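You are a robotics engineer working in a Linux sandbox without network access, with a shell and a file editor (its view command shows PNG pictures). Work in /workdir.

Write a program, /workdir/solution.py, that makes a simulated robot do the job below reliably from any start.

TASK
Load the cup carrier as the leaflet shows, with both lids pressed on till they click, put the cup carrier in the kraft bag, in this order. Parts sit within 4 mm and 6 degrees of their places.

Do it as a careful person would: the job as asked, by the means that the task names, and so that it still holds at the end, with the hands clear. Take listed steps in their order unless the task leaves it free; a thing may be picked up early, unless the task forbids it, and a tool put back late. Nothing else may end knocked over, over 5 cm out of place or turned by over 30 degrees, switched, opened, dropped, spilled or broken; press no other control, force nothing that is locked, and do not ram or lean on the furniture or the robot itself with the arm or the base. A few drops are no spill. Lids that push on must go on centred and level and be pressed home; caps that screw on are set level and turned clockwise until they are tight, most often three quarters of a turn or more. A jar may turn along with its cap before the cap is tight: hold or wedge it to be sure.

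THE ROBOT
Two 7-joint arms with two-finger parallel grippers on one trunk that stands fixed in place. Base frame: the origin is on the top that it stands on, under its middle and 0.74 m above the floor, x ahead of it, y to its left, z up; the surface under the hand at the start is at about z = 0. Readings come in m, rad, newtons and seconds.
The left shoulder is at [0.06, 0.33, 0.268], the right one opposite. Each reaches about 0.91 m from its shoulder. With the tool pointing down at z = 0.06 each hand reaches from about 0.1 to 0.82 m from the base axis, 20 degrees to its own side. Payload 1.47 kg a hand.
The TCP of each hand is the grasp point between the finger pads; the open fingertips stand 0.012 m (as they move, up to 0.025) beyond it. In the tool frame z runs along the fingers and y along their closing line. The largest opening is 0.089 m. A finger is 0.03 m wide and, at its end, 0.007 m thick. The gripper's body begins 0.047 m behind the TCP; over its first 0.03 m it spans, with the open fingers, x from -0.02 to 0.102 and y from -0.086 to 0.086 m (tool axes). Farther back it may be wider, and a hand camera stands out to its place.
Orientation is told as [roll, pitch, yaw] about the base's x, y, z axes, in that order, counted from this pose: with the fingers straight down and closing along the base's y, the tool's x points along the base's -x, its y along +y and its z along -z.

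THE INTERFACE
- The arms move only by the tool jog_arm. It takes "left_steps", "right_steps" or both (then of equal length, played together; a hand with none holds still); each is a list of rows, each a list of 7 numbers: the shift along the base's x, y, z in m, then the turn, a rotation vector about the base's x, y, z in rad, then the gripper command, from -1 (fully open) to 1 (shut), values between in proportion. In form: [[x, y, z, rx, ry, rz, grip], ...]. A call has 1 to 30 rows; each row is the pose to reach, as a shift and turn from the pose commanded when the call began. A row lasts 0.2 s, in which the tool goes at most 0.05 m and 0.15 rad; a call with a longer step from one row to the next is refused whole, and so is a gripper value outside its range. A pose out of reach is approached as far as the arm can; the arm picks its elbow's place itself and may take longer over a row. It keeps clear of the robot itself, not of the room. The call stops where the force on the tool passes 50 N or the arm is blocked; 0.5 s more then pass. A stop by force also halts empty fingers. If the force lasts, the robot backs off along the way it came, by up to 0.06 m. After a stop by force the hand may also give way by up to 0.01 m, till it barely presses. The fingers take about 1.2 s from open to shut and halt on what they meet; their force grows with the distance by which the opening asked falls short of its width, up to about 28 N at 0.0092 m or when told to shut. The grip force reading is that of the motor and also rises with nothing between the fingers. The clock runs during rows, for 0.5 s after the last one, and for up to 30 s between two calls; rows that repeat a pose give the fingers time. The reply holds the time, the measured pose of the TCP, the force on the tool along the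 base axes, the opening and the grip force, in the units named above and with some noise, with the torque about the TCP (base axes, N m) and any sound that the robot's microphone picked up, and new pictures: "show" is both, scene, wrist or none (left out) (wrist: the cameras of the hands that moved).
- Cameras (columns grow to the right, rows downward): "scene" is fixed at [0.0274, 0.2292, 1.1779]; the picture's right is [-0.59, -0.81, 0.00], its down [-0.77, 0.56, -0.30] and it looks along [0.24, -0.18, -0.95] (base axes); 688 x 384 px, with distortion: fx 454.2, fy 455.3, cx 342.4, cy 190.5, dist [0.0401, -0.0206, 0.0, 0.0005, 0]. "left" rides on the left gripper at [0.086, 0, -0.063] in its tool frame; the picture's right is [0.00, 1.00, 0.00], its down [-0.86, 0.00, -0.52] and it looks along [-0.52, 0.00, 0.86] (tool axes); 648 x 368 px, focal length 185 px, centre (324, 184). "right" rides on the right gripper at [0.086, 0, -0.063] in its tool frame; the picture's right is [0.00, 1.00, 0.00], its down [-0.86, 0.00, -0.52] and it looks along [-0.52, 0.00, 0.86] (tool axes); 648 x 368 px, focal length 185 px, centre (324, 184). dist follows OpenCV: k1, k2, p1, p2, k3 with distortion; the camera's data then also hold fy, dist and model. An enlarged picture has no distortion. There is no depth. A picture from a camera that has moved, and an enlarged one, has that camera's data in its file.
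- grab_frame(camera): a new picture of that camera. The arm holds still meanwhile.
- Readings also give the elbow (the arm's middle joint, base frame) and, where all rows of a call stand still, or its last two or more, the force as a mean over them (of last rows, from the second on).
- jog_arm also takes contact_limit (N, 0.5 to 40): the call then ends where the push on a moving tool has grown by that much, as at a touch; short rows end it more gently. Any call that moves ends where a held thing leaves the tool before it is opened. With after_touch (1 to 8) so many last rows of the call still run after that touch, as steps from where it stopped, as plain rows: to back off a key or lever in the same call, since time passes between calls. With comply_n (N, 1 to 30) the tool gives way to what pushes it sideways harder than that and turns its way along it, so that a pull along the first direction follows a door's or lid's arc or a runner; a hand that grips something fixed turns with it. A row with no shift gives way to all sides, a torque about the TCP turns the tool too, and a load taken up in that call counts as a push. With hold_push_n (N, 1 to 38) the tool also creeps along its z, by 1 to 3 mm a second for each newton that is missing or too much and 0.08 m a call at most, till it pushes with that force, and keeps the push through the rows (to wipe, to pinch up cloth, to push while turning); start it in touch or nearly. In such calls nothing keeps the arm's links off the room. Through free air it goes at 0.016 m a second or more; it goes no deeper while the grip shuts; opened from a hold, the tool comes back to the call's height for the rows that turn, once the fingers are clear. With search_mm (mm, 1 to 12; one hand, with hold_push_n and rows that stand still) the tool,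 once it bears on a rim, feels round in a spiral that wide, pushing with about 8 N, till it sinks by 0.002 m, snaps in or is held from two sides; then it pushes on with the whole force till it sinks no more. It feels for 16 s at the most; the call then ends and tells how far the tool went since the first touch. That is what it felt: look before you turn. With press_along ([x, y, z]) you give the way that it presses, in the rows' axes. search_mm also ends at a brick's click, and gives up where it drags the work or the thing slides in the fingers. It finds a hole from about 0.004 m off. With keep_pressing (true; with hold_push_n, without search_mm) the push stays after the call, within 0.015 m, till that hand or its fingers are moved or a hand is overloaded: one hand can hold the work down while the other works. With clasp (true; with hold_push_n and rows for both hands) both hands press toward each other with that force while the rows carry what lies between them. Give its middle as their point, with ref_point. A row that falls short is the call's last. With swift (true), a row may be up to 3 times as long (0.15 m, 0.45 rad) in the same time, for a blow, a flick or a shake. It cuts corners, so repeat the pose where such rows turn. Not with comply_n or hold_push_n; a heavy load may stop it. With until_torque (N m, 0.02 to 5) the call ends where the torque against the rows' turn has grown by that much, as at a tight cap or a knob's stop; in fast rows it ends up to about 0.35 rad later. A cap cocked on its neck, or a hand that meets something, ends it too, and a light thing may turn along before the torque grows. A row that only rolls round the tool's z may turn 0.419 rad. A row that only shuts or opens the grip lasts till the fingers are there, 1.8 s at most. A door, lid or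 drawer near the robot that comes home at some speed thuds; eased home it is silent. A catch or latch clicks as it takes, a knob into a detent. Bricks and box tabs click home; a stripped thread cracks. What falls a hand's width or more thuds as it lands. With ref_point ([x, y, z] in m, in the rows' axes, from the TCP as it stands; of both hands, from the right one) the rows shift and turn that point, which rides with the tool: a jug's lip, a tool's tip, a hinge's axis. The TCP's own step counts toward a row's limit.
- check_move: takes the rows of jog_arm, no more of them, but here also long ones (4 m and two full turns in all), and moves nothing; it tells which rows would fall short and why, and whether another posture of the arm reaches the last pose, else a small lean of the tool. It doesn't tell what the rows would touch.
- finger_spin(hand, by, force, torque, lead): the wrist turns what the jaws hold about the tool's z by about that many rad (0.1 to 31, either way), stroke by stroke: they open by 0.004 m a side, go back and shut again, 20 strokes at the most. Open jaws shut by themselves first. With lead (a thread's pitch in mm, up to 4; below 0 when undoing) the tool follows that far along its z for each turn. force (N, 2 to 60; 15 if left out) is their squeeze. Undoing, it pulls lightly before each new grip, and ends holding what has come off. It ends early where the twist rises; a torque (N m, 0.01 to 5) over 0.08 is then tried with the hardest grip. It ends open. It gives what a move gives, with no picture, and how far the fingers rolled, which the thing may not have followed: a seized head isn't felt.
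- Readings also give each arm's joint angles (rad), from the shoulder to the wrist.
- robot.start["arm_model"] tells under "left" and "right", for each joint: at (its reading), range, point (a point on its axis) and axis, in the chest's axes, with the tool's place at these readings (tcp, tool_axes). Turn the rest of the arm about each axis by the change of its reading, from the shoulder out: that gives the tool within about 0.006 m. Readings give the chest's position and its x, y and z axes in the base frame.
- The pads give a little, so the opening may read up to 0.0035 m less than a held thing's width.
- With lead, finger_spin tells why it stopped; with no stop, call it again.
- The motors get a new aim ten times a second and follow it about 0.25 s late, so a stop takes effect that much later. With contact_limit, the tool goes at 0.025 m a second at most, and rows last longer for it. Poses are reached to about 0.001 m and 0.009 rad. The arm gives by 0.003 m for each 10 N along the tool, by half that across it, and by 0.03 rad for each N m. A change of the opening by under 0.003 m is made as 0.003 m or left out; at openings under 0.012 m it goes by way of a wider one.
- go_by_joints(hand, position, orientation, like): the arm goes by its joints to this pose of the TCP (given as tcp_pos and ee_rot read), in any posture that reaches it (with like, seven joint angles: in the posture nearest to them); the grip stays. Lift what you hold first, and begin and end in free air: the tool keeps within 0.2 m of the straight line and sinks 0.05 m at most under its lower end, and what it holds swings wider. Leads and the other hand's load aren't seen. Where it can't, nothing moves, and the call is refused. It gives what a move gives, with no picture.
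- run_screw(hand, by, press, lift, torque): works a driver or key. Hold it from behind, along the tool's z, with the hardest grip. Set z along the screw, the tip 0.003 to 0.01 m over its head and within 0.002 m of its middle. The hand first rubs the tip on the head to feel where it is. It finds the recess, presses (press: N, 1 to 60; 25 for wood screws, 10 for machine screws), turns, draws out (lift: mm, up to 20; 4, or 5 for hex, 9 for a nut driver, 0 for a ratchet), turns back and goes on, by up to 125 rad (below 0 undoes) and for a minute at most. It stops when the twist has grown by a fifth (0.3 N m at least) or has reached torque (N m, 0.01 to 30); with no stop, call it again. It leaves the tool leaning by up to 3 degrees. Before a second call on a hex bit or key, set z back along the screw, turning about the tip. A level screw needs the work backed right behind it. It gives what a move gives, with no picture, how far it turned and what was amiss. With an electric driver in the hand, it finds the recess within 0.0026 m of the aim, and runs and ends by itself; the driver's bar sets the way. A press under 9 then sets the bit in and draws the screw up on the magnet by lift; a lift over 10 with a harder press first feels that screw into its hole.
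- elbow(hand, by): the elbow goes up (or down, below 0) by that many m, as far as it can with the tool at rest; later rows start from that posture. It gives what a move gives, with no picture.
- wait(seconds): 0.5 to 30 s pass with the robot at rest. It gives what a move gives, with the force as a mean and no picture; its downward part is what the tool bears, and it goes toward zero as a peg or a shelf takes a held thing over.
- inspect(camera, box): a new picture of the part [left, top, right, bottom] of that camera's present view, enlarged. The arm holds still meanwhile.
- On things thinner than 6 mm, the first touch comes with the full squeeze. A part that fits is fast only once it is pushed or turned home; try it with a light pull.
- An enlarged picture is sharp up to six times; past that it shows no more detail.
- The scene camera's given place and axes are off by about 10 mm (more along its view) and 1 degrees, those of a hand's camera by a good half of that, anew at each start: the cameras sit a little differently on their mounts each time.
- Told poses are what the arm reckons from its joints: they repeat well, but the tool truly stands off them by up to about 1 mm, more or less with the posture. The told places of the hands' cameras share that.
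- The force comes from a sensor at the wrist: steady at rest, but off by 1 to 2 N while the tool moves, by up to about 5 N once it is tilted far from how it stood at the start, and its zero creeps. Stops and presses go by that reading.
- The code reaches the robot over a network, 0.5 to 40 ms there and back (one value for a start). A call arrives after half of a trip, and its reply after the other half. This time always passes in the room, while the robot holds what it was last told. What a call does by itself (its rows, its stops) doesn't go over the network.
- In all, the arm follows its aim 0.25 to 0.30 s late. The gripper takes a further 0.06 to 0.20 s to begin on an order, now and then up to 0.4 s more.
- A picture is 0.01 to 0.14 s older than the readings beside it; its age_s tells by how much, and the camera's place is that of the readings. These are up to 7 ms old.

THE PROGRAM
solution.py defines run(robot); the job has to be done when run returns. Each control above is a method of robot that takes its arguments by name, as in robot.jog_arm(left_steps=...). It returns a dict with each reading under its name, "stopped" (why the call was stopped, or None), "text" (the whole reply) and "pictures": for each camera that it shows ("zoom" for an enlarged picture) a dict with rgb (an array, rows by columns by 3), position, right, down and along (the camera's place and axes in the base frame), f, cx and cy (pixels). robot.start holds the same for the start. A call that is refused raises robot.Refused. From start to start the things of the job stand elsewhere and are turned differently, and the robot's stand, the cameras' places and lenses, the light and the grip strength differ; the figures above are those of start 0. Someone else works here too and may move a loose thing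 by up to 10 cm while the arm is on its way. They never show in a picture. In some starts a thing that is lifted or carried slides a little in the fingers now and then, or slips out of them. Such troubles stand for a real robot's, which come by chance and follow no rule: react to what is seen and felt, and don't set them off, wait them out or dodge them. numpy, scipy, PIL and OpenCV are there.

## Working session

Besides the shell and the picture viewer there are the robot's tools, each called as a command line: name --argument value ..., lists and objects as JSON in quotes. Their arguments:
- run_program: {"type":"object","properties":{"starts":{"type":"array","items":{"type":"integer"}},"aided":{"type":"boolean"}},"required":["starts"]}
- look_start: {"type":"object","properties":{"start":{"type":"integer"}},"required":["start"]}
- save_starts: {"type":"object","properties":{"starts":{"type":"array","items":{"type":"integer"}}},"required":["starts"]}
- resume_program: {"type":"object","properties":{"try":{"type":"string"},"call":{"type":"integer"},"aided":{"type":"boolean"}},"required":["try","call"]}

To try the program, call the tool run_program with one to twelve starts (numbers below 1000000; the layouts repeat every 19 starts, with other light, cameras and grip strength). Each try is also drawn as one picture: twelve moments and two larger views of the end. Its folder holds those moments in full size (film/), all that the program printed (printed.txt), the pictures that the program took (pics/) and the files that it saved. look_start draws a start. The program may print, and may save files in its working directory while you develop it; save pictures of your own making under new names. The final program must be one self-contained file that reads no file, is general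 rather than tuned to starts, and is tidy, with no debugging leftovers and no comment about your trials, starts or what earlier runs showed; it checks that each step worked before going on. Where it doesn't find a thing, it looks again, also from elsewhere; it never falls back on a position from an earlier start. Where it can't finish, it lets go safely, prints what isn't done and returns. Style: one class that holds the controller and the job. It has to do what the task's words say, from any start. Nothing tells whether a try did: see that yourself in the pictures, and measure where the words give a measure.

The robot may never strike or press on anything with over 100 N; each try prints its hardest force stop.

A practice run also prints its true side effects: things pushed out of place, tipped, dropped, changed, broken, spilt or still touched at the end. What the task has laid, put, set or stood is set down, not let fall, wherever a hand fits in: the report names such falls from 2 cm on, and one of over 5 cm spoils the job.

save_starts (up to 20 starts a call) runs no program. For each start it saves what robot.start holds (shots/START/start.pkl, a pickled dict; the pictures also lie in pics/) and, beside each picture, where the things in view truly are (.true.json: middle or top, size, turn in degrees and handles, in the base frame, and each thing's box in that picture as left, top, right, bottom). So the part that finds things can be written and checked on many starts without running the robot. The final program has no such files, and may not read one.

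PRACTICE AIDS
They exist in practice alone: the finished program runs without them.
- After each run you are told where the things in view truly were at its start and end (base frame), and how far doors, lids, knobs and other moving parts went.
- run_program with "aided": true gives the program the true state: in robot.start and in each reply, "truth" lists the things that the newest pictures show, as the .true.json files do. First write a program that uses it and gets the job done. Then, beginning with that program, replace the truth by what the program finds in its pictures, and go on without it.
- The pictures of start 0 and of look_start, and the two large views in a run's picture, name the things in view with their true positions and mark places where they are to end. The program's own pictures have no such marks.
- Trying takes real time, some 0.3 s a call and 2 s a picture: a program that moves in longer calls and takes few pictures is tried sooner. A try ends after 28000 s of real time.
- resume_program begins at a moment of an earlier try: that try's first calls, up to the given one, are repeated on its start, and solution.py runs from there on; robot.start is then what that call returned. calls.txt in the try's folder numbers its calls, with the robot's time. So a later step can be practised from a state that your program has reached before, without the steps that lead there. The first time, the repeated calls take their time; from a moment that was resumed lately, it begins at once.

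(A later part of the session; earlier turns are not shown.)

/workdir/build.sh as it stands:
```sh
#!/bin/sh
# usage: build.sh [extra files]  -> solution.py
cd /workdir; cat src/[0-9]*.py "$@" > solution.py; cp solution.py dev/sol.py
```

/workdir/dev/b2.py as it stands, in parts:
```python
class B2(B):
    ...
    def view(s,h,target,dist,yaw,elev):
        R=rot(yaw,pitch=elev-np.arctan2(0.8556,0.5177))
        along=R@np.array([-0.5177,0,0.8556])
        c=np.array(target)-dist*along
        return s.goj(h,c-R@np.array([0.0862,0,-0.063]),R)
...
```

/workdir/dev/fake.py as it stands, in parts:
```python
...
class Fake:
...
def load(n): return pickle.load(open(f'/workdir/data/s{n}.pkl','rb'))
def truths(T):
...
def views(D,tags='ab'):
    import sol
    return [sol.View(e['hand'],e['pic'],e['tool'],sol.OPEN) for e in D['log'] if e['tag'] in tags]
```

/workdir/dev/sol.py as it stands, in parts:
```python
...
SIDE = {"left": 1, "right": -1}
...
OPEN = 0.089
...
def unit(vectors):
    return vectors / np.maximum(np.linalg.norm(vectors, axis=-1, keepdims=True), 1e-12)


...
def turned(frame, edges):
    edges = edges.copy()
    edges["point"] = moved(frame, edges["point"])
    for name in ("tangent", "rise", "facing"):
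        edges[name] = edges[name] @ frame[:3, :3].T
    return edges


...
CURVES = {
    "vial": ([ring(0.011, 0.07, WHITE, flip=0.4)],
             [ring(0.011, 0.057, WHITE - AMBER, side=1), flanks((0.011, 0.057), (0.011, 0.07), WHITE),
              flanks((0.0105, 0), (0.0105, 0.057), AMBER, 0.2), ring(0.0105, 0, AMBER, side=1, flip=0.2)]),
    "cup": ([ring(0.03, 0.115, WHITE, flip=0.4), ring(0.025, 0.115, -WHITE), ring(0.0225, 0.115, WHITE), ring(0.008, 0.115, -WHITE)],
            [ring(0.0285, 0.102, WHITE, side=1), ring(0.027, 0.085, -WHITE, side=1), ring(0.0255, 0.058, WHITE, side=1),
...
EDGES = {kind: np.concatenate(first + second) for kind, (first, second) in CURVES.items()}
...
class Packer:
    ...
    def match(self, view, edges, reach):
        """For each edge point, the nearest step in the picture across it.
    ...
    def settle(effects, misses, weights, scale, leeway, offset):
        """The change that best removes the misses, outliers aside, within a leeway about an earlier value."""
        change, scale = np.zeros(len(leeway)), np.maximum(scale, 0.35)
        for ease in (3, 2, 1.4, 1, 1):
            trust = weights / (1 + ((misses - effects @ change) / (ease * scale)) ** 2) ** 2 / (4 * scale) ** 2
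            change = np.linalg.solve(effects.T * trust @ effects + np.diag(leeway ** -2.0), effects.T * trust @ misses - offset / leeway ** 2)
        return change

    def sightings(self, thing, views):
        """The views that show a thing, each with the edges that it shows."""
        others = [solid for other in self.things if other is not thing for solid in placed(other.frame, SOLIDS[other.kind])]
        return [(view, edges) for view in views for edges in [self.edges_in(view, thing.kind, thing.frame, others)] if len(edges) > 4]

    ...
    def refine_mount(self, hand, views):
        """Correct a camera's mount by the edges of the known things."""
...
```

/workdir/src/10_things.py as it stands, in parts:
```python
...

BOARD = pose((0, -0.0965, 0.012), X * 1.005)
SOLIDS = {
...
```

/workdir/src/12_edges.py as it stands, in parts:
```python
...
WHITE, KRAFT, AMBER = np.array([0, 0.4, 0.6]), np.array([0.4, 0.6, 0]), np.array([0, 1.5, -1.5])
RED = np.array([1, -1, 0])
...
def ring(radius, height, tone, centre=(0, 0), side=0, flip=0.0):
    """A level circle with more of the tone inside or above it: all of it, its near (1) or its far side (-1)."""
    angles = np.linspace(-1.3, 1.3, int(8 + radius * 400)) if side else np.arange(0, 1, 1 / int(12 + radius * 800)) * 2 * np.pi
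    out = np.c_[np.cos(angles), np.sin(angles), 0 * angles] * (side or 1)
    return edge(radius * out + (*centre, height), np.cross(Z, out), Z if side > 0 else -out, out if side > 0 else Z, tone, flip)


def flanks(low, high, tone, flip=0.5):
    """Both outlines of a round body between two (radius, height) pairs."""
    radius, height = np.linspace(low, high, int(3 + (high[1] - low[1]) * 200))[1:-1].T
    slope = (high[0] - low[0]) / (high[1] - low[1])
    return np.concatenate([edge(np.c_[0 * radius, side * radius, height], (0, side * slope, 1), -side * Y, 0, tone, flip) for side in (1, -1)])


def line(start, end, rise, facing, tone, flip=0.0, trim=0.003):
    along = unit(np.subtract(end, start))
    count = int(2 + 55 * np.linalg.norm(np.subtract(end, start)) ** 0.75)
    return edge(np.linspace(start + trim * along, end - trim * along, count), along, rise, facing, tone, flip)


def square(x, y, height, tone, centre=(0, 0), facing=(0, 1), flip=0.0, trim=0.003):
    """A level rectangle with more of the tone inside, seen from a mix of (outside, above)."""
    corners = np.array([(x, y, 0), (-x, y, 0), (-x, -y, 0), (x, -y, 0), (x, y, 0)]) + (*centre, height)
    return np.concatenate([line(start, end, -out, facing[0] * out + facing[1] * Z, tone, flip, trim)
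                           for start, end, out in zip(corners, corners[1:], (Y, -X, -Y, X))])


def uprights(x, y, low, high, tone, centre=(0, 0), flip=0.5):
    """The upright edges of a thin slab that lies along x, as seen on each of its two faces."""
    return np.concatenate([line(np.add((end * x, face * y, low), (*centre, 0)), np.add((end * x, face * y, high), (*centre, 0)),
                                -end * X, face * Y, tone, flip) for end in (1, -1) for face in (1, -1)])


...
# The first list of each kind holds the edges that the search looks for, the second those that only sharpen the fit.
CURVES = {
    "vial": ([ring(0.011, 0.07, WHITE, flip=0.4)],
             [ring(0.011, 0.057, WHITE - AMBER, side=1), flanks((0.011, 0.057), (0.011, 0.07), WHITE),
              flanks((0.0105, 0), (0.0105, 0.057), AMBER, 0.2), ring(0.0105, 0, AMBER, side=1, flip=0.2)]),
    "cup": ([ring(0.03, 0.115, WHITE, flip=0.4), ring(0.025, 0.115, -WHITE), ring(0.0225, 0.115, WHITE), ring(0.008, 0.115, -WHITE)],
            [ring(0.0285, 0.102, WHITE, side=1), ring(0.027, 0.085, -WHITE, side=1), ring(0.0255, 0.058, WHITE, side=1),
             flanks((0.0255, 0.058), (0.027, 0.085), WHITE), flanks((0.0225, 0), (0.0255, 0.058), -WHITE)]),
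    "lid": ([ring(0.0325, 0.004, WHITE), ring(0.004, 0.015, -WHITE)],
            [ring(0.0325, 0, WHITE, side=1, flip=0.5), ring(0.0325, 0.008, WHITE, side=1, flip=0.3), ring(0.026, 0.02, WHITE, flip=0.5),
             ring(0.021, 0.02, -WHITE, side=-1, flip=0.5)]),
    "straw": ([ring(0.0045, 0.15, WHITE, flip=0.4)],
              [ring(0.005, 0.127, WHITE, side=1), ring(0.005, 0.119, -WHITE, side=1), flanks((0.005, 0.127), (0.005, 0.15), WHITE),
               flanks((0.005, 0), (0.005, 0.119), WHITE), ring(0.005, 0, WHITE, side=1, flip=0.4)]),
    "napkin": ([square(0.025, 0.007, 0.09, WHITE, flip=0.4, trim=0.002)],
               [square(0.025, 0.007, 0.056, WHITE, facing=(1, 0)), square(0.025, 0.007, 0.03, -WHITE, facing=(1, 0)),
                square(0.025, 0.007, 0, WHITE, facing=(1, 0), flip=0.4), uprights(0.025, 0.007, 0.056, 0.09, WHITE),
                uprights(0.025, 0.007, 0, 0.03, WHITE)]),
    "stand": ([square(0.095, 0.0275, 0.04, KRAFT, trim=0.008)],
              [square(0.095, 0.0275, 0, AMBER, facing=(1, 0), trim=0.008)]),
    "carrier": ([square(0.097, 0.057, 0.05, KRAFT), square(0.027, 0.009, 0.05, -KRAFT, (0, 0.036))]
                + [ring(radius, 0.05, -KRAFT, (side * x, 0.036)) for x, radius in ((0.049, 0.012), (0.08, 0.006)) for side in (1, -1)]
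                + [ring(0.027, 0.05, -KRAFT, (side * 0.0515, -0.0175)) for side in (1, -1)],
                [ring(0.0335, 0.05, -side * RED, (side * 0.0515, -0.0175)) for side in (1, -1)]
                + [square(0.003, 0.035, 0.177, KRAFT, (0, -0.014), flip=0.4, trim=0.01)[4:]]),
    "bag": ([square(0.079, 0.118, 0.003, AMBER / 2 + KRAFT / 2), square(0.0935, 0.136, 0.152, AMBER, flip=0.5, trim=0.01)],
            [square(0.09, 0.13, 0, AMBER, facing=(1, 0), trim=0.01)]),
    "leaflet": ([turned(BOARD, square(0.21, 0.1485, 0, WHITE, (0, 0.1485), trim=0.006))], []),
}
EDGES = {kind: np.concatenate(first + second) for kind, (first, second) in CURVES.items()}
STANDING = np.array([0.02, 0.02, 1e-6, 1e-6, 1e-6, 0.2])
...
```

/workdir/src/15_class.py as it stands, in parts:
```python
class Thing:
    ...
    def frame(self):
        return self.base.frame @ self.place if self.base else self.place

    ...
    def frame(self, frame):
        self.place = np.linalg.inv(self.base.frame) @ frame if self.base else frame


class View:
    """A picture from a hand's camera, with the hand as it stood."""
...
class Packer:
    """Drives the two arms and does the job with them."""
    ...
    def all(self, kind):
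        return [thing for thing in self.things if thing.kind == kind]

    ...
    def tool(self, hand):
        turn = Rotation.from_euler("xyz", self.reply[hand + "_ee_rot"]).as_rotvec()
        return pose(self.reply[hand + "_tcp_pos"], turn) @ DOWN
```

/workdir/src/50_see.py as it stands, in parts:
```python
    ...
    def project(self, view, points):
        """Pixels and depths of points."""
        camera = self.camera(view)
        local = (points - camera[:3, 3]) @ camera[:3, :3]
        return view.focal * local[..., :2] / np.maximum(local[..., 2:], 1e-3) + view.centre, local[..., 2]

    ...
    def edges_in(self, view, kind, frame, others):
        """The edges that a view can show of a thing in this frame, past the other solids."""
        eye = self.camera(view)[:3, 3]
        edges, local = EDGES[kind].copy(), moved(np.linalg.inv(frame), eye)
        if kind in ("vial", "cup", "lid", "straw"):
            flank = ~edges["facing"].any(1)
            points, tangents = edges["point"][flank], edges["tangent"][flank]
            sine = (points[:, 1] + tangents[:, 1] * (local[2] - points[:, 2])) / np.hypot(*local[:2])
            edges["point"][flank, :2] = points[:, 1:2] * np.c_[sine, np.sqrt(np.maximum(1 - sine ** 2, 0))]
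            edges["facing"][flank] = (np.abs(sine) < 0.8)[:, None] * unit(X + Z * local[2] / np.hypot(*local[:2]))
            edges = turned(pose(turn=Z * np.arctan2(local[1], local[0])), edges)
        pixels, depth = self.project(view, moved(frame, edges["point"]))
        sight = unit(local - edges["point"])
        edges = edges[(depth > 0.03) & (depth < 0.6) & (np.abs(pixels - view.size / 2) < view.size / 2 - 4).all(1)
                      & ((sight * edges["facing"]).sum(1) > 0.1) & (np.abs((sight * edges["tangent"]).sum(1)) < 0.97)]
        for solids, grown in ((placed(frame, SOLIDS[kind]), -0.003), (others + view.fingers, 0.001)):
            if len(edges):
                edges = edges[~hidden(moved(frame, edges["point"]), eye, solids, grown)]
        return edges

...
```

```bash
cd /workdir && cat > dev/g1.py <<'E'
import sys,time; sys.path.insert(0,'dev')
from fake import *; import sol; from sol import *
cv2.setNumThreads(1)
def zoomed():
    L=pickle.load(open('runs/006_start5/log.pkl','rb')); c=Packer(Fake(5)); c.things=truths(load(5)['truth']); V=[]
    for l in L:
        if l['hand']=='right' and not l['name'].startswith(('hand','pole')):
            c.reply=l['read']; V.append(View('right',l['pic'],c.tool('right'),OPEN))
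    x=np.load('dev/x5r.npy'); c.mounts['right']=np.r_[x[3:6],x[:3]]
    return c,V
def curves(sets,kinds,reach=0.003):
    for k in kinds:
        full=EDGES[k]; cs=CURVES[k][0]+CURVES[k][1]
        for i,cv in enumerate(cs):
            EDGES[k]=cv; A=[];M=[];W=[]
            for c,V in sets:
                for t in c.all(k):
                    for v,e in c.sightings(t,V):
                        w=turned(t.frame,e); m,con,ef=c.match(v,w,reach); ef=ef@t.frame[:3,:3]
                        lev=np.abs(e['tangent'][:,2])<0.5
                        if k=='leaflet': A.append(np.c_[-(ef*e['rise']).sum(1),ef[:,2]])
                        else:
                            out=unit(np.cross(e['tangent'],Z)); out[~lev]=-e['rise'][~lev]
                            if k in('vial','cup','lid','straw'): out=unit(e['point']*[1,1,0])
                            A.append(np.c_[(ef*out).sum(1),ef[:,2]*lev])
                        M.append(m);W.append(con)
            if not A: print(k,i,'unseen'); continue
            A=np.vstack(A);M=np.concatenate(M);W=np.concatenate(W)
            d=c.settle(A,M,W,0.7,np.array([0.01,0.01]),0); r=M-A@d
            p=cv['point']
            print('%s %d z %.4f r %.4f: dr %+.2f dz %+.2f mm  n %d con %.2f inl %.2f'%(k,i,p[0,2],np.hypot(*p[0,:2]),d[0]*1e3,d[1]*1e3,len(M),W.mean(),np.mean((abs(r)<1)*(W>0.15))))
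        EDGES[k]=full
if __name__=='__main__':
    if sys.argv[1]=='z':
        c,V=zoomed(); print(c.mounts['right']*1e3)
        for i in range(3): c.refine_mount('right',V); print(c.mounts['right']*1e3)
        curves([(c,[v for v in V if v.focal>200])],sys.argv[2:] or CURVES)
    else:
        sets=[]
        for n in range(0,19,3):
            c=Packer(Fake(n)); D=load(n); V=views(D); c.things=truths(D['truth']); c.mounts=pickle.load(open(f'data/m{n}.pkl','rb'))
            for h in SIDE: c.refine_mount(h,V)
            sets.append((c,V))
        curves(sets,sys.argv[2:] or CURVES)
E
export OMP_NUM_THREADS=1; python3 dev/g1.py z > /tmp/a.txt & python3 dev/g1.py s > /tmp/b.txt; wait; head -4 /tmp/a.txt; paste <(tail -n +5 /tmp/a.txt) <(cut -d: -f2 /tmp/b.txt)
```

```text
[-3.895 -2.45   1.88   8.427 -7.392  1.62 ]
[-3.826 -2.068  0.844  8.106 -7.638  1.18 ]
[-3.831 -1.967  0.727  8.199 -7.609  1.222]
[-3.836 -1.939  0.711  8.244 -7.591  1.252]
vial 0 z 0.0700 r 0.0110: dr +0.41 dz -1.22 mm  n 358 con 0.93 inl 0.89	 dr +0.55 dz -0.79 mm  n 5001 con 0.94 inl 0.97
vial 1 z 0.0570 r 0.0110: dr +0.64 dz -1.19 mm  n 220 con 0.92 inl 0.89	 dr -0.13 dz -2.12 mm  n 2746 con 0.89 inl 0.84
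vial 2 z 0.0603 r 0.0110: dr +0.33 dz +0.00 mm  n 96 con 0.93 inl 0.62	 dr +0.19 dz +0.00 mm  n 1329 con 0.95 inl 0.95
vial 3 z 0.0044 r 0.0105: dr +0.29 dz +0.00 mm  n 441 con 0.73 inl 0.83	 dr +0.20 dz +0.00 mm  n 5452 con 0.65 inl 0.88
vial 4 z 0.0000 r 0.0105: dr +0.58 dz +1.41 mm  n 221 con 0.82 inl 0.89	 dr -0.25 dz +1.69 mm  n 2574 con 0.70 inl 0.85
cup 0 z 0.1150 r 0.0300: dr +0.36 dz +0.16 mm  n 287 con 0.92 inl 1.00	 dr +0.72 dz +0.13 mm  n 8423 con 0.89 inl 0.92
cup 1 z 0.1150 r 0.0250: dr +0.25 dz +0.14 mm  n 258 con 0.97 inl 1.00	 dr +0.46 dz +0.11 mm  n 7471 con 0.68 inl 0.82
cup 2 z 0.1150 r 0.0225: dr +0.02 dz +0.12 mm  n 249 con 0.97 inl 1.00	 dr -0.59 dz +0.05 mm  n 6997 con 0.72 inl 0.90
cup 3 z 0.1150 r 0.0080: dr -0.07 dz +0.13 mm  n 154 con 0.99 inl 1.00	 dr -0.55 dz +0.09 mm  n 4220 con 0.89 inl 0.94
cup 4 z 0.1020 r 0.0285: dr +0.04 dz +0.11 mm  n 217 con 0.92 inl 0.94	 dr -0.74 dz -0.88 mm  n 4088 con 0.86 inl 0.72
cup 5 z 0.0850 r 0.0270: dr +0.81 dz +1.74 mm  n 254 con 0.98 inl 0.96	 dr +0.51 dz +1.75 mm  n 3950 con 0.80 inl 0.87
cup 6 z 0.0580 r 0.0255: dr +0.82 dz +1.46 mm  n 291 con 0.98 inl 0.96	 dr +0.97 dz +1.51 mm  n 3984 con 0.86 inl 0.92
cup 7 z 0.0619 r 0.0257: dr +0.69 dz +0.00 mm  n 169 con 0.85 inl 0.81	 dr +1.14 dz +0.00 mm  n 2737 con 0.73 inl 0.72
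cup 8 z 0.0045 r 0.0227: dr +0.01 dz +0.00 mm  n 413 con 0.56 inl 0.48	 dr -0.27 dz +0.00 mm  n 5389 con 0.54 inl 0.68
lid 0 z 0.0040 r 0.0325: dr -0.34 dz +1.48 mm  n 1174 con 0.98 inl 0.77	 dr +0.09 dz +2.21 mm  n 7678 con 0.93 inl 0.89
lid 1 unseen	lid 1 unseen
lid 2 z 0.0000 r 0.0325: dr -0.40 dz -0.68 mm  n 461 con 0.92 inl 0.55	 dr -0.53 dz +4.79 mm  n 4451 con 0.90 inl 0.85
lid 3 z 0.0080 r 0.0325: dr -0.28 dz -2.14 mm  n 474 con 0.96 inl 0.91	 dr -0.19 dz -2.43 mm  n 4474 con 0.91 inl 0.90
lid 4 z 0.0200 r 0.0260: dr -0.46 dz -0.93 mm  n 1064 con 0.73 inl 0.50	 dr -0.52 dz +0.41 mm  n 7390 con 0.78 inl 0.81
lid 5 z 0.0200 r 0.0210: dr -0.19 dz -0.46 mm  n 534 con 0.77 inl 0.84	 dr -0.07 dz +0.77 mm  n 3614 con 0.63 inl 0.53
straw 0 z 0.1500 r 0.0045: dr -0.20 dz -0.02 mm  n 277 con 0.79 inl 0.64	 dr -0.15 dz -0.12 mm  n 3588 con 0.81 inl 0.93
straw 1 z 0.1270 r 0.0050: dr -0.04 dz +2.87 mm  n 178 con 0.99 inl 0.75	 dr -0.52 dz +2.48 mm  n 2435 con 0.89 inl 0.93
straw 2 z 0.1190 r 0.0050: dr -0.06 dz +3.25 mm  n 183 con 0.99 inl 0.71	 dr -0.33 dz +3.58 mm  n 2473 con 0.87 inl 0.88
straw 3 z 0.1308 r 0.0050: dr +0.01 dz +0.00 mm  n 170 con 0.92 inl 0.84	 dr +0.10 dz +0.00 mm  n 2357 con 0.75 inl 0.81
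straw 4 z 0.0048 r 0.0050: dr -0.03 dz +0.00 mm  n 612 con 0.66 inl 0.77	 dr +0.13 dz +0.00 mm  n 8767 con 0.66 inl 0.85
straw 5 unseen	straw 5 unseen
napkin 0 z 0.0900 r 0.0240: dr -0.12 dz -0.87 mm  n 203 con 0.94 inl 0.95	 dr +0.25 dz -0.38 mm  n 2855 con 0.88 inl 0.94
napkin 1 z 0.0560 r 0.0231: dr +0.20 dz +0.82 mm  n 95 con 0.98 inl 0.98	 dr -0.08 dz -0.09 mm  n 1092 con 0.88 inl 0.93
napkin 2 unseen	napkin 2 unseen
napkin 3 unseen	napkin 3 unseen
napkin 4 z 0.0590 r 0.0260: dr -0.01 dz +0.00 mm  n 111 con 0.73 inl 0.41	 dr +0.19 dz +0.00 mm  n 1368 con 0.62 inl 0.70
napkin 5 unseen	napkin 5 unseen
stand 0 z 0.0400 r 0.0912: dr +0.06 dz -0.80 mm  n 497 con 0.94 inl 0.87	 dr +0.25 dz -0.68 mm  n 5633 con 0.95 inl 0.96
stand 1 z 0.0000 r 0.0912: dr -0.02 dz +0.46 mm  n 256 con 0.69 inl 0.92	 dr -0.18 dz +0.52 mm  n 2272 con 0.65 inl 0.85
carrier 0 z 0.0500 r 0.1099: dr +0.02 dz -0.46 mm  n 936 con 0.93 inl 0.68	 dr +0.17 dz -0.96 mm  n 6409 con 0.89 inl 0.89
carrier 1 z 0.0500 r 0.0510: dr -0.00 dz -0.99 mm  n 402 con 0.96 inl 0.73	 dr -0.38 dz -1.48 mm  n 2639 con 0.89 inl 0.79
carrier 2 z 0.0500 r 0.0708: dr -0.03 dz -1.02 mm  n 347 con 0.96 inl 0.75	 dr -0.73 dz -0.90 mm  n 2426 con 0.95 inl 0.87
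carrier 3 z 0.0500 r 0.0516: dr -0.19 dz -0.91 mm  n 363 con 0.97 inl 0.91	 dr -0.76 dz -1.07 mm  n 2095 con 0.92 inl 0.82
carrier 4 z 0.0500 r 0.0932: dr +0.17 dz -0.99 mm  n 247 con 0.99 inl 0.64	 dr -0.32 dz -0.73 mm  n 1945 con 0.96 inl 0.90
carrier 5 z 0.0500 r 0.0823: dr +0.25 dz -0.82 mm  n 271 con 0.99 inl 0.89	 dr -0.29 dz -0.85 mm  n 1617 con 0.92 inl 0.84
carrier 6 z 0.0500 r 0.0804: dr -0.25 dz -0.77 mm  n 459 con 0.84 inl 0.55	 dr -1.34 dz -1.99 mm  n 3480 con 0.79 inl 0.76
carrier 7 z 0.0500 r 0.0301: dr -0.78 dz -0.38 mm  n 526 con 0.84 inl 0.73	 dr -1.49 dz -2.03 mm  n 3182 con 0.81 inl 0.75
carrier 8 z 0.0500 r 0.0868: dr +0.00 dz +0.64 mm  n 530 con 0.82 inl 0.69	 dr +0.18 dz +0.04 mm  n 3905 con 0.69 inl 0.90
carrier 9 z 0.0500 r 0.0251: dr -0.31 dz +0.99 mm  n 596 con 0.60 inl 0.84	 dr +0.26 dz +0.03 mm  n 3657 con 0.43 inl 0.82
carrier 10 z 0.1770 r 0.0056: dr +0.08 dz +0.21 mm  n 270 con 0.82 inl 0.57	 dr +0.24 dz -0.56 mm  n 2135 con 0.80 inl 0.74
bag 0 z 0.0030 r 0.1404: dr -0.29 dz -2.62 mm  n 269 con 0.79 inl 0.90	 dr -0.02 dz -3.28 mm  n 3003 con 0.78 inl 0.84
bag 1 z 0.1520 r 0.1596: dr -0.58 dz +2.36 mm  n 427 con 0.38 inl 0.39	 dr +0.21 dz +2.15 mm  n 5675 con 0.30 inl 0.24
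bag 2 unseen	 dr -1.98 dz +2.77 mm  n 55 con 0.32 inl 0.40
leaflet 0 z 0.2627 r 0.2134: dr +0.48 dz -3.24 mm  n 444 con 0.97 inl 0.56	 dr +2.19 dz -2.48 mm  n 8749 con 0.91 inl 0.69
```

```bash
cd /workdir && python3 - <<'E'
p='/workdir/src/12_edges.py'; s=open(p).read()
a=s.index('CURVES = {'); b=s.index('EDGES = {')
s=s[:a]+'''CURVES = {
    "vial": ([ring(0.0113, 0.069, WHITE, flip=0.4)],
             [ring(0.0113, 0.0557, WHITE - AMBER, side=1), flanks((0.0113, 0.056), (0.0113, 0.069), WHITE),
              flanks((0.0108, 0), (0.0108, 0.056), AMBER, 0.2), ring(0.0108, 0.0013, AMBER, side=1, flip=0.2)]),
    "cup": ([ring(0.0303, 0.115, WHITE, flip=0.4), ring(0.0252, 0.115, -WHITE), ring(0.0224, 0.115, WHITE), ring(0.0079, 0.115, -WHITE)],
            [ring(0.0285, 0.102, WHITE, side=1), ring(0.0277, 0.0866, -WHITE, side=1), ring(0.0263, 0.0594, WHITE, side=1),
             flanks((0.0263, 0.06), (0.0277, 0.086), WHITE), flanks((0.0225, 0), (0.0256, 0.058), -WHITE)]),
    "lid": ([ring(0.0323, 0.0058, WHITE, flip=0.3), ring(0.004, 0.015, -WHITE, flip=0.4)],
            [ring(0.0323, 0, WHITE, side=1, flip=0.5), ring(0.0255, 0.0195, WHITE, flip=0.5), ring(0.0208, 0.0197, -WHITE, side=-1, flip=0.5)]),
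    "straw": ([ring(0.0043, 0.15, WHITE, flip=0.4)],
              [ring(0.005, 0.13, WHITE, side=1), ring(0.005, 0.1222, -WHITE, side=1), flanks((0.005, 0.13), (0.005, 0.15), WHITE),
               flanks((0.005, 0), (0.005, 0.122), WHITE), ring(0.0045, 0.001, WHITE, side=1, flip=0.4)]),
    "napkin": ([square(0.025, 0.007, 0.0894, WHITE, flip=0.4, trim=0.002)],
               [square(0.025, 0.007, 0.0565, WHITE, facing=(1, 0)), square(0.025, 0.007, 0.03, -WHITE, facing=(1, 0)),
                square(0.025, 0.007, 0, WHITE, facing=(1, 0), flip=0.4), uprights(0.025, 0.007, 0.056, 0.09, WHITE),
                uprights(0.025, 0.007, 0, 0.03, WHITE)]),
    "stand": ([square(0.095, 0.0275, 0.0393, KRAFT, trim=0.008)], [square(0.095, 0.0275, 0.0005, AMBER, facing=(1, 0), trim=0.008)]),
    "carrier": ([square(0.097, 0.057, 0.0494, KRAFT), square(0.027, 0.009, 0.0494, -KRAFT, (0, 0.036))]
                + [ring(radius, 0.0494, -KRAFT, (side * x, y)) for side in (1, -1)
                   for x, y, radius in ((0.049, 0.036, 0.0119), (0.08, 0.036, 0.0061), (0.0515, -0.0175, 0.0265))],
                [ring(0.0335, 0.0504, -side * RED, (side * 0.0515, -0.0175)) for side in (1, -1)]
                + [line((x, -0.049, 0.177), (x, 0.021, 0.177), -np.sign(x) * X, Z, KRAFT, 0.4, 0.01) for x in (0.003, -0.003)]),
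    "bag": ([square(0.079, 0.118, 0.0005, AMBER / 2 + KRAFT / 2), square(0.0935, 0.136, 0.154, AMBER, flip=0.5, trim=0.01)], []),
    "leaflet": ([turned(BOARD, square(0.21, 0.1485, 0, WHITE, (0, 0.1485), trim=0.006))], []),
}
'''+s[b:]
open(p,'w').write(s)
E
sed -i 's/-0.003), (others/-0.0052), (others/' src/50_see.py; sed -i 's/pose((0, -0.0965, 0.012), X/pose((0, -0.0965, 0.0095), X/' src/10_things.py; ./build.sh
cat >> dev/fake.py <<'E'
def overlay(c,view,things,box=None,scale=1,gam=0.7,reach=0.002):
    import sol,cv2
    im=(255*(view.rgb[:,:,::-1]/255.)**gam).astype(np.uint8); o=np.zeros(2)
    if box is not None: o=np.array(box[:2]); im=im[box[1]:box[3],box[0]:box[2]]
    im=cv2.resize(im,None,fx=scale,fy=scale,interpolation=cv2.INTER_CUBIC)
    for t in things:
        for v,e in c.sightings(t,[view]):
            e=sol.turned(t.frame,e); px,_=c.project(v,e['point']); m,con,ef=c.match(v,e,reach)
            for p,mm,cc,f in zip(px,m,con,ef):
                ok=cc>0.15 and abs(mm)<max(0.8,0.0008*np.linalg.norm(f))
                cv2.circle(im,tuple(np.rint(((p-o+0.5)*scale-0.5)*16).astype(int)),20,(0,255,0) if ok else (255,0,255),-1,cv2.LINE_AA,4)
    return im
def sheet(ims,n,out='/tmp/o.png'):
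    import cv2
    H=max(i.shape[0] for i in ims);W=max(i.shape[1] for i in ims)
    l=[cv2.copyMakeBorder(i,0,H-i.shape[0],0,W-i.shape[1],cv2.BORDER_CONSTANT) for i in ims]
    while len(l)%n: l.append(np.zeros_like(l[0]))
    cv2.imwrite(out,np.vstack([np.hstack(l[i:i+n]) for i in range(0,len(l),n)]))
E
cat > /tmp/x.py <<'E'
import sys; sys.path.insert(0,'dev')
from g1 import *
c,V=zoomed()
for i in range(3): c.refine_mount('right',V)
print(c.mounts['right']*1e3)
Z_=[v for v in V if v.focal>1000]
sheet([overlay(c,Z_[0],c.things,(224,90,464,280),2.7),overlay(c,Z_[1],c.things,(224,90,464,280),2.7),overlay(c,Z_[2],c.things),overlay(c,V[46],c.things),overlay(c,V[48],c.things),overlay(c,V[57],c.things)],3)
curves([(c,[v for v in V if v.focal>200])],['lid','vial'],0.0015)
E
python3 /tmp/x.py
```

```text
[-3.968 -1.962  0.796  8.221 -7.316  1.116]
lid 0 z 0.0058 r 0.0323: dr -0.16 dz -0.18 mm  n 1208 con 0.96 inl 0.77
lid 1 z 0.0150 r 0.0040: dr -0.19 dz -0.13 mm  n 497 con 0.99 inl 0.82
lid 2 z 0.0000 r 0.0323: dr -0.20 dz -0.76 mm  n 438 con 0.88 inl 0.64
lid 3 z 0.0195 r 0.0255: dr -0.21 dz -0.41 mm  n 1060 con 0.65 inl 0.57
lid 4 z 0.0197 r 0.0208: dr +0.01 dz -0.18 mm  n 535 con 0.75 inl 0.84
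vial 0 z 0.0690 r 0.0113: dr +0.14 dz -0.26 mm  n 381 con 0.92 inl 0.91
vial 1 z 0.0557 r 0.0113: dr +0.39 dz +0.12 mm  n 222 con 0.93 inl 0.91
vial 2 z 0.0593 r 0.0113: dr +0.09 dz +0.00 mm  n 96 con 0.91 inl 0.66
vial 3 z 0.0043 r 0.0108: dr +0.01 dz +0.00 mm  n 441 con 0.74 inl 0.82
vial 4 z 0.0013 r 0.0108: dr +0.33 dz +0.11 mm  n 220 con 0.82 inl 0.89
```

View /tmp/o.png

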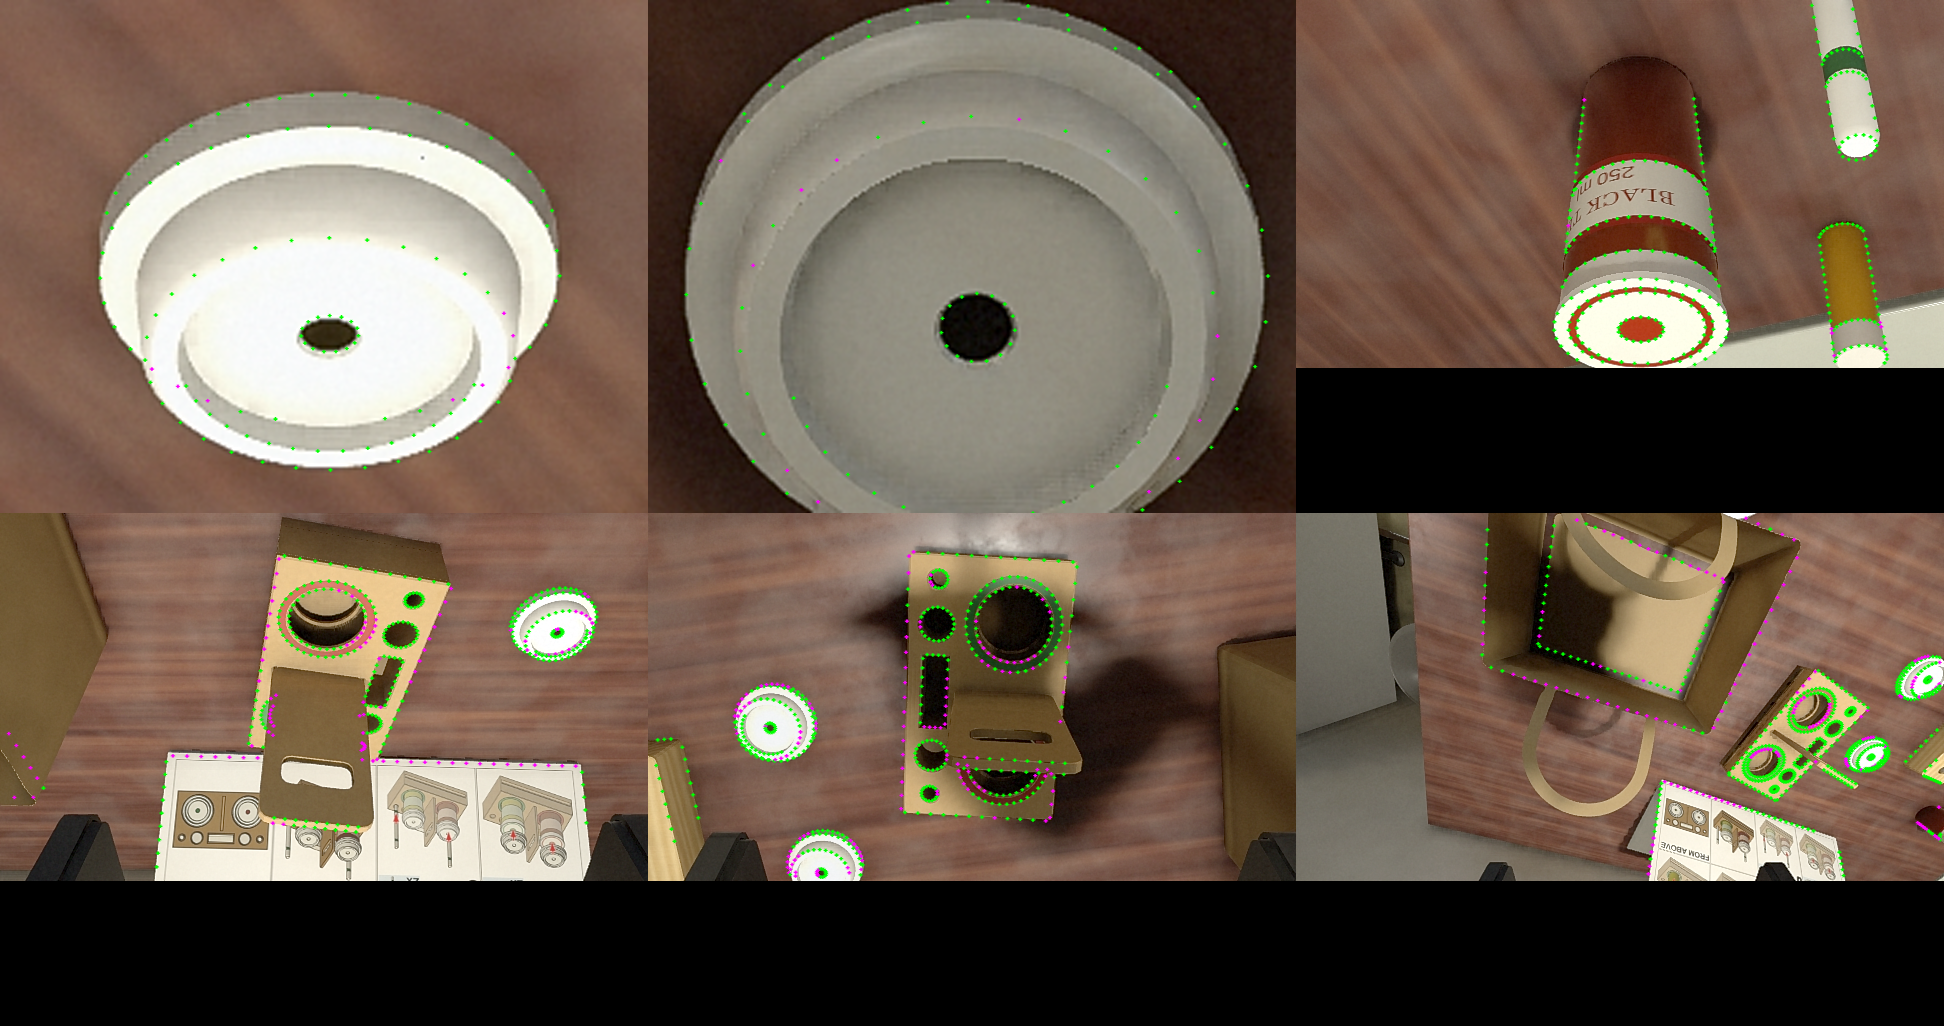

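```bash
cd /workdir && python3 - <<'E'
import sys; sys.path.insert(0,'dev')
from fake import *
for t in load(3)['truth']:
    print({k:v for k,v in t.items() if k not in('box',)})
E
grep -h "##" runs/007_start5/printed.txt | cut -c1-260 | sed -n '1,6p;20,32p'; cat dev/b2.py | head -30
```

```text
{'name': 'cup carrier', 'centre': [0.237, 0.211, 0.089], 'size': [0.194, 0.114, 0.177], 'yaw': 16.0, 'tilt': 0, 'foot_top_z': [0.0, 0.177], 'handles': [[0.24, 0.198, 0.164]]}
{'name': 'black tea cup', 'centre': [0.408, 0.359, 0.058], 'size': [0.06, 0.06, 0.115], 'yaw': -55.0, 'tilt': 0, 'foot_top_z': [0.0, 0.115]}
{'name': 'syrup vial', 'centre': [0.078, 0.554, 0.035], 'size': [0.022, 0.022, 0.07], 'yaw': 159.0, 'tilt': 0, 'foot_top_z': [0.0, 0.07]}
{'name': 'green tea cup', 'centre': [0.302, 0.668, 0.058], 'size': [0.06, 0.06, 0.115], 'yaw': -52.0, 'tilt': 0, 'foot_top_z': [0.0, 0.115]}
{'name': 'syrup vial', 'centre': [0.129, 0.588, 0.035], 'size': [0.022, 0.022, 0.07], 'yaw': 80.0, 'tilt': 0, 'foot_top_z': [0.0, 0.07]}
{'name': 'paper-wrapped straw', 'centre': [0.356, 0.529, 0.08], 'size': [0.01, 0.01, 0.15], 'yaw': -59.0, 'tilt': 0, 'foot_top_z': [0.005, 0.155]}
{'name': 'paper-wrapped straw', 'centre': [0.314, 0.503, 0.08], 'size': [0.01, 0.01, 0.15], 'yaw': -59.0, 'tilt': 0, 'foot_top_z': [0.005, 0.155]}
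{'name': 'napkin bundle', 'centre': [0.249, 0.464, 0.05], 'size': [0.05, 0.014, 0.09], 'yaw': -149.0, 'tilt': 0, 'foot_top_z': [0.005, 0.095]}
{'name': 'sip lid', 'centre': [0.177, 0.356, 0.01], 'size': [0.065, 0.065, 0.02], 'yaw': -164.0, 'tilt': 0, 'foot_top_z': [0.0, 0.02]}
{'name': 'sip lid', 'centre': [0.077, 0.682, 0.01], 'size': [0.065, 0.065, 0.02], 'yaw': 15.0, 'tilt': 0, 'foot_top_z': [0.0, 0.02]}
{'name': 'kraft bag', 'centre': [0.259, -0.11, 0.075], 'corners': [[0.165, 0.02, 0.027], [0.165, -0.24, 0.0], [0.345, -0.24, 0.0], [0.345, 0.02, 0.0]], 'top_z': 0.265}
{'name': 'straw stand', 'centre': [0.292, 0.49, 0.02], 'size': [0.19, 0.055, 0.04], 'yaw': -149.0, 'tilt': 0, 'foot_top_z': [0.0, 0.04]}
{'name': 'leaflet', 'centre': [0.593, 0.406, 0.133], 'size': [0.42, 0.193, 0.265], 'yaw': -96.0, 'tilt': 0, 'foot_top_z': [0.0, 0.265]}
## grip 0.000 p [0.2997, -0.1146, 0.5321] F [0.0, -0.1, 0.2] [0.02, 0.03, 0.04] T [0.01, 0.0, 0.0] w 0.0 23.0 None []
## bag handle p [0.2428, -0.4098, 0.2203] F [-0.2, 0.0, 0.1] None T [0.01, -0.02, 0.0] w 0.0 22.4 None []
## grip 0.040 p [0.2813, 0.1536, 0.5535] F [0.0, 0.0, 0.0] [0.0, 0.05, 0.0] T [0.0, 0.0, 0.0] w 0.0403 0.0 None []
## down p [0.3531, 0.4259, 0.0748] F [0.0, 0.2, 0.3] None T [-0.02, -0.01, 0.01] w 0.0403 0.0 None []
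## grip 0.012 p [0.3531, 0.4259, 0.0747] F [-0.1, 0.2, 0.2] [-0.04, 0.19, 0.23] T [-0.03, -0.01, 0.01] w 0.0216 23.7 None []
## lifted p [0.3525, 0.4259, 0.3299] F [0.1, 0.1, -0.4] [0.04, 0.06, -0.25] T [-0.01, 0.01, 0.01] w 0.0216 22.9 None []
## lifted p [0.4102, 0.3024, 0.3298] F [0.0, 0.0, -2.3] [-0.04, -0.05, -2.34] T [0.0, -0.01, 0.0] w 0.0588 28.4 None []
## set expected z 0.1120 p [0.2927, -0.099, 0.1203] F [0.2, -0.3, -1.8] None T [0.02, -0.02, 0.0] w 0.0588 28.5 stopped in row 2 (left hand): the force on the tool changed by as much as was asked; the commanded pose now lies on the row's line, as far along as 
## wait p [0.2928, -0.0991, 0.1203] F [0.0, -0.2, -2.2] [0.1, -0.21, -2.06] T [0.04, -0.01, 0.0] w 0.0588 27.2 None []
## grip 0.085 p [0.2928, -0.0991, 0.1202] F [-0.3, -0.2, 0.3] [-0.19, -0.19, -0.09] T [0.04, -0.05, 0.01] w 0.0852 0.1 None []
## grip 0.080 p [0.293, -0.0991, 0.3299] F [-0.3, 0.0, 0.1] [-0.24, -0.12, 0.15] T [0.01, -0.05, 0.01] w 0.0799 0.1 None []
## down p [0.3352, 0.0811, 0.0279] F [0.1, -0.2, 0.3] None T [0.02, 0.01, 0.01] w 0.0799 0.1 None []
## grip 0.044 p [0.3361, 0.0805, 0.0303] F [-0.4, 0.7, 5.5] [-0.37, 0.44, 3.91] T [-0.03, 0.05, -0.02] w 0.0523 20.8 None []
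## lifted p [0.3353, 0.0816, 0.3301] F [-0.1, 0.0, 0.1] [0.01, -0.06, 0.11] T [-0.01, -0.01, 0.01] w 0.0523 21.2 None []
## set expected z 0.1420 p [0.2931, -0.0998, 0.1554] F [-0.6, 0.3, 0.7] None T [-0.02, 0.0, 0.01] w 0.0523 20.0 stopped in row 2 (left hand): the force on the tool changed by as much as was asked; the commanded pose now lies on the row's line, as far along as 
## wait p [0.293, -0.0998, 0.1554] F [-0.4, 0.2, 0.4] [-0.49, 0.23, 0.46] T [-0.01, -0.01, 0.01] w 0.0523 20.2 None []
## press 10 p [0.2939, -0.1008, 0.1552] F [-1.3, 1.9, 9.5] [-1.5, 1.74, 8.62] T [0.13, 0.03, 0.02] w 0.0523 20.2 None []
## press 15 p [0.2943, -0.1016, 0.1552] F [-1.5, 2.6, 13.9] [-1.72, 2.81, 13.82] T [0.12, 0.0, 0.02] w 0.0523 20.2 None []
## press 20 p [0.2951, -0.1022, 0.154] F [-1.4, 3.3, 18.9] [-1.71, 3.28, 18.29] T [0.23, 0.01, 0.02] w 0.0523 20.1 None ['heard: snap']
class B2(B):
    def __init__(s,robot):
        super().__init__(robot); s.K={h:Kin(robot.start['arm_model'][h]) for h in('left','right')}
    def goj(s,h,p,R,q7=None,wait=True):
        p=np.array(p,float); sg=-1 if h=='left' else 1; K=s.K[h]
        az=np.arctan2(p[1]-K.pt[0][1],p[0]-0.06); best=None
        for q7s in ([-2,0,2] if q7 is None else [q7]):
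            q,e=K.ik(p,R,[sg*az,0,0,1.6,0,1.6,q7s])
            c=e*1e3+abs(q[2])+abs(q[4])*0.5
            if best is None or c<best[0]-1e-2: best=(c,q,e)
        try:
            s.last=s.r.go_by_joints(hand=h,position=p.tolist(),orientation=Rot.from_matrix(R@R0).as_euler('xyz').tolist(),like=best[1].tolist())
        except s.r.Refused as x:
            print('refused',p,x); return False
        if wait: s.last=s.r.wait(seconds=0.5)
        s.cmd[h]=(p,R)
        print(h,p,'q',s.last[h+'_joint angles'],'dq',np.abs(best[1]-s.last[h+'_joint angles']).max().round(2),s.last['stopped'])
        return True
    def view(s,h,target,dist,yaw,elev):
        R=rot(yaw,pitch=elev-np.arctan2(0.8556,0.5177))
        along=R@np.array([-0.5177,0,0.8556])
        c=np.array(target)-dist*along
        return s.goj(h,c-R@np.array([0.0862,0,-0.063]),R)
    def zoom(s,h,name,target,k):
        p,R=s.pose(h); Rc=R@np.array([[0,-0.8556,-0.5177],[1,0,0],[0,-0.5177,0.8556]])
        v=Rc.T@(np.array(target)-p-R@np.array([0.0862,0,-0.063]))
        u=np.array([324,184])+184.9*v[:2]/v[2]; w=np.array([324,184])/k
        u=np.clip(u,w,np.array([648,368])-w)
        return s.shot(h,name,[int(x) for x in np.r_[u-w,u+w]])
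```

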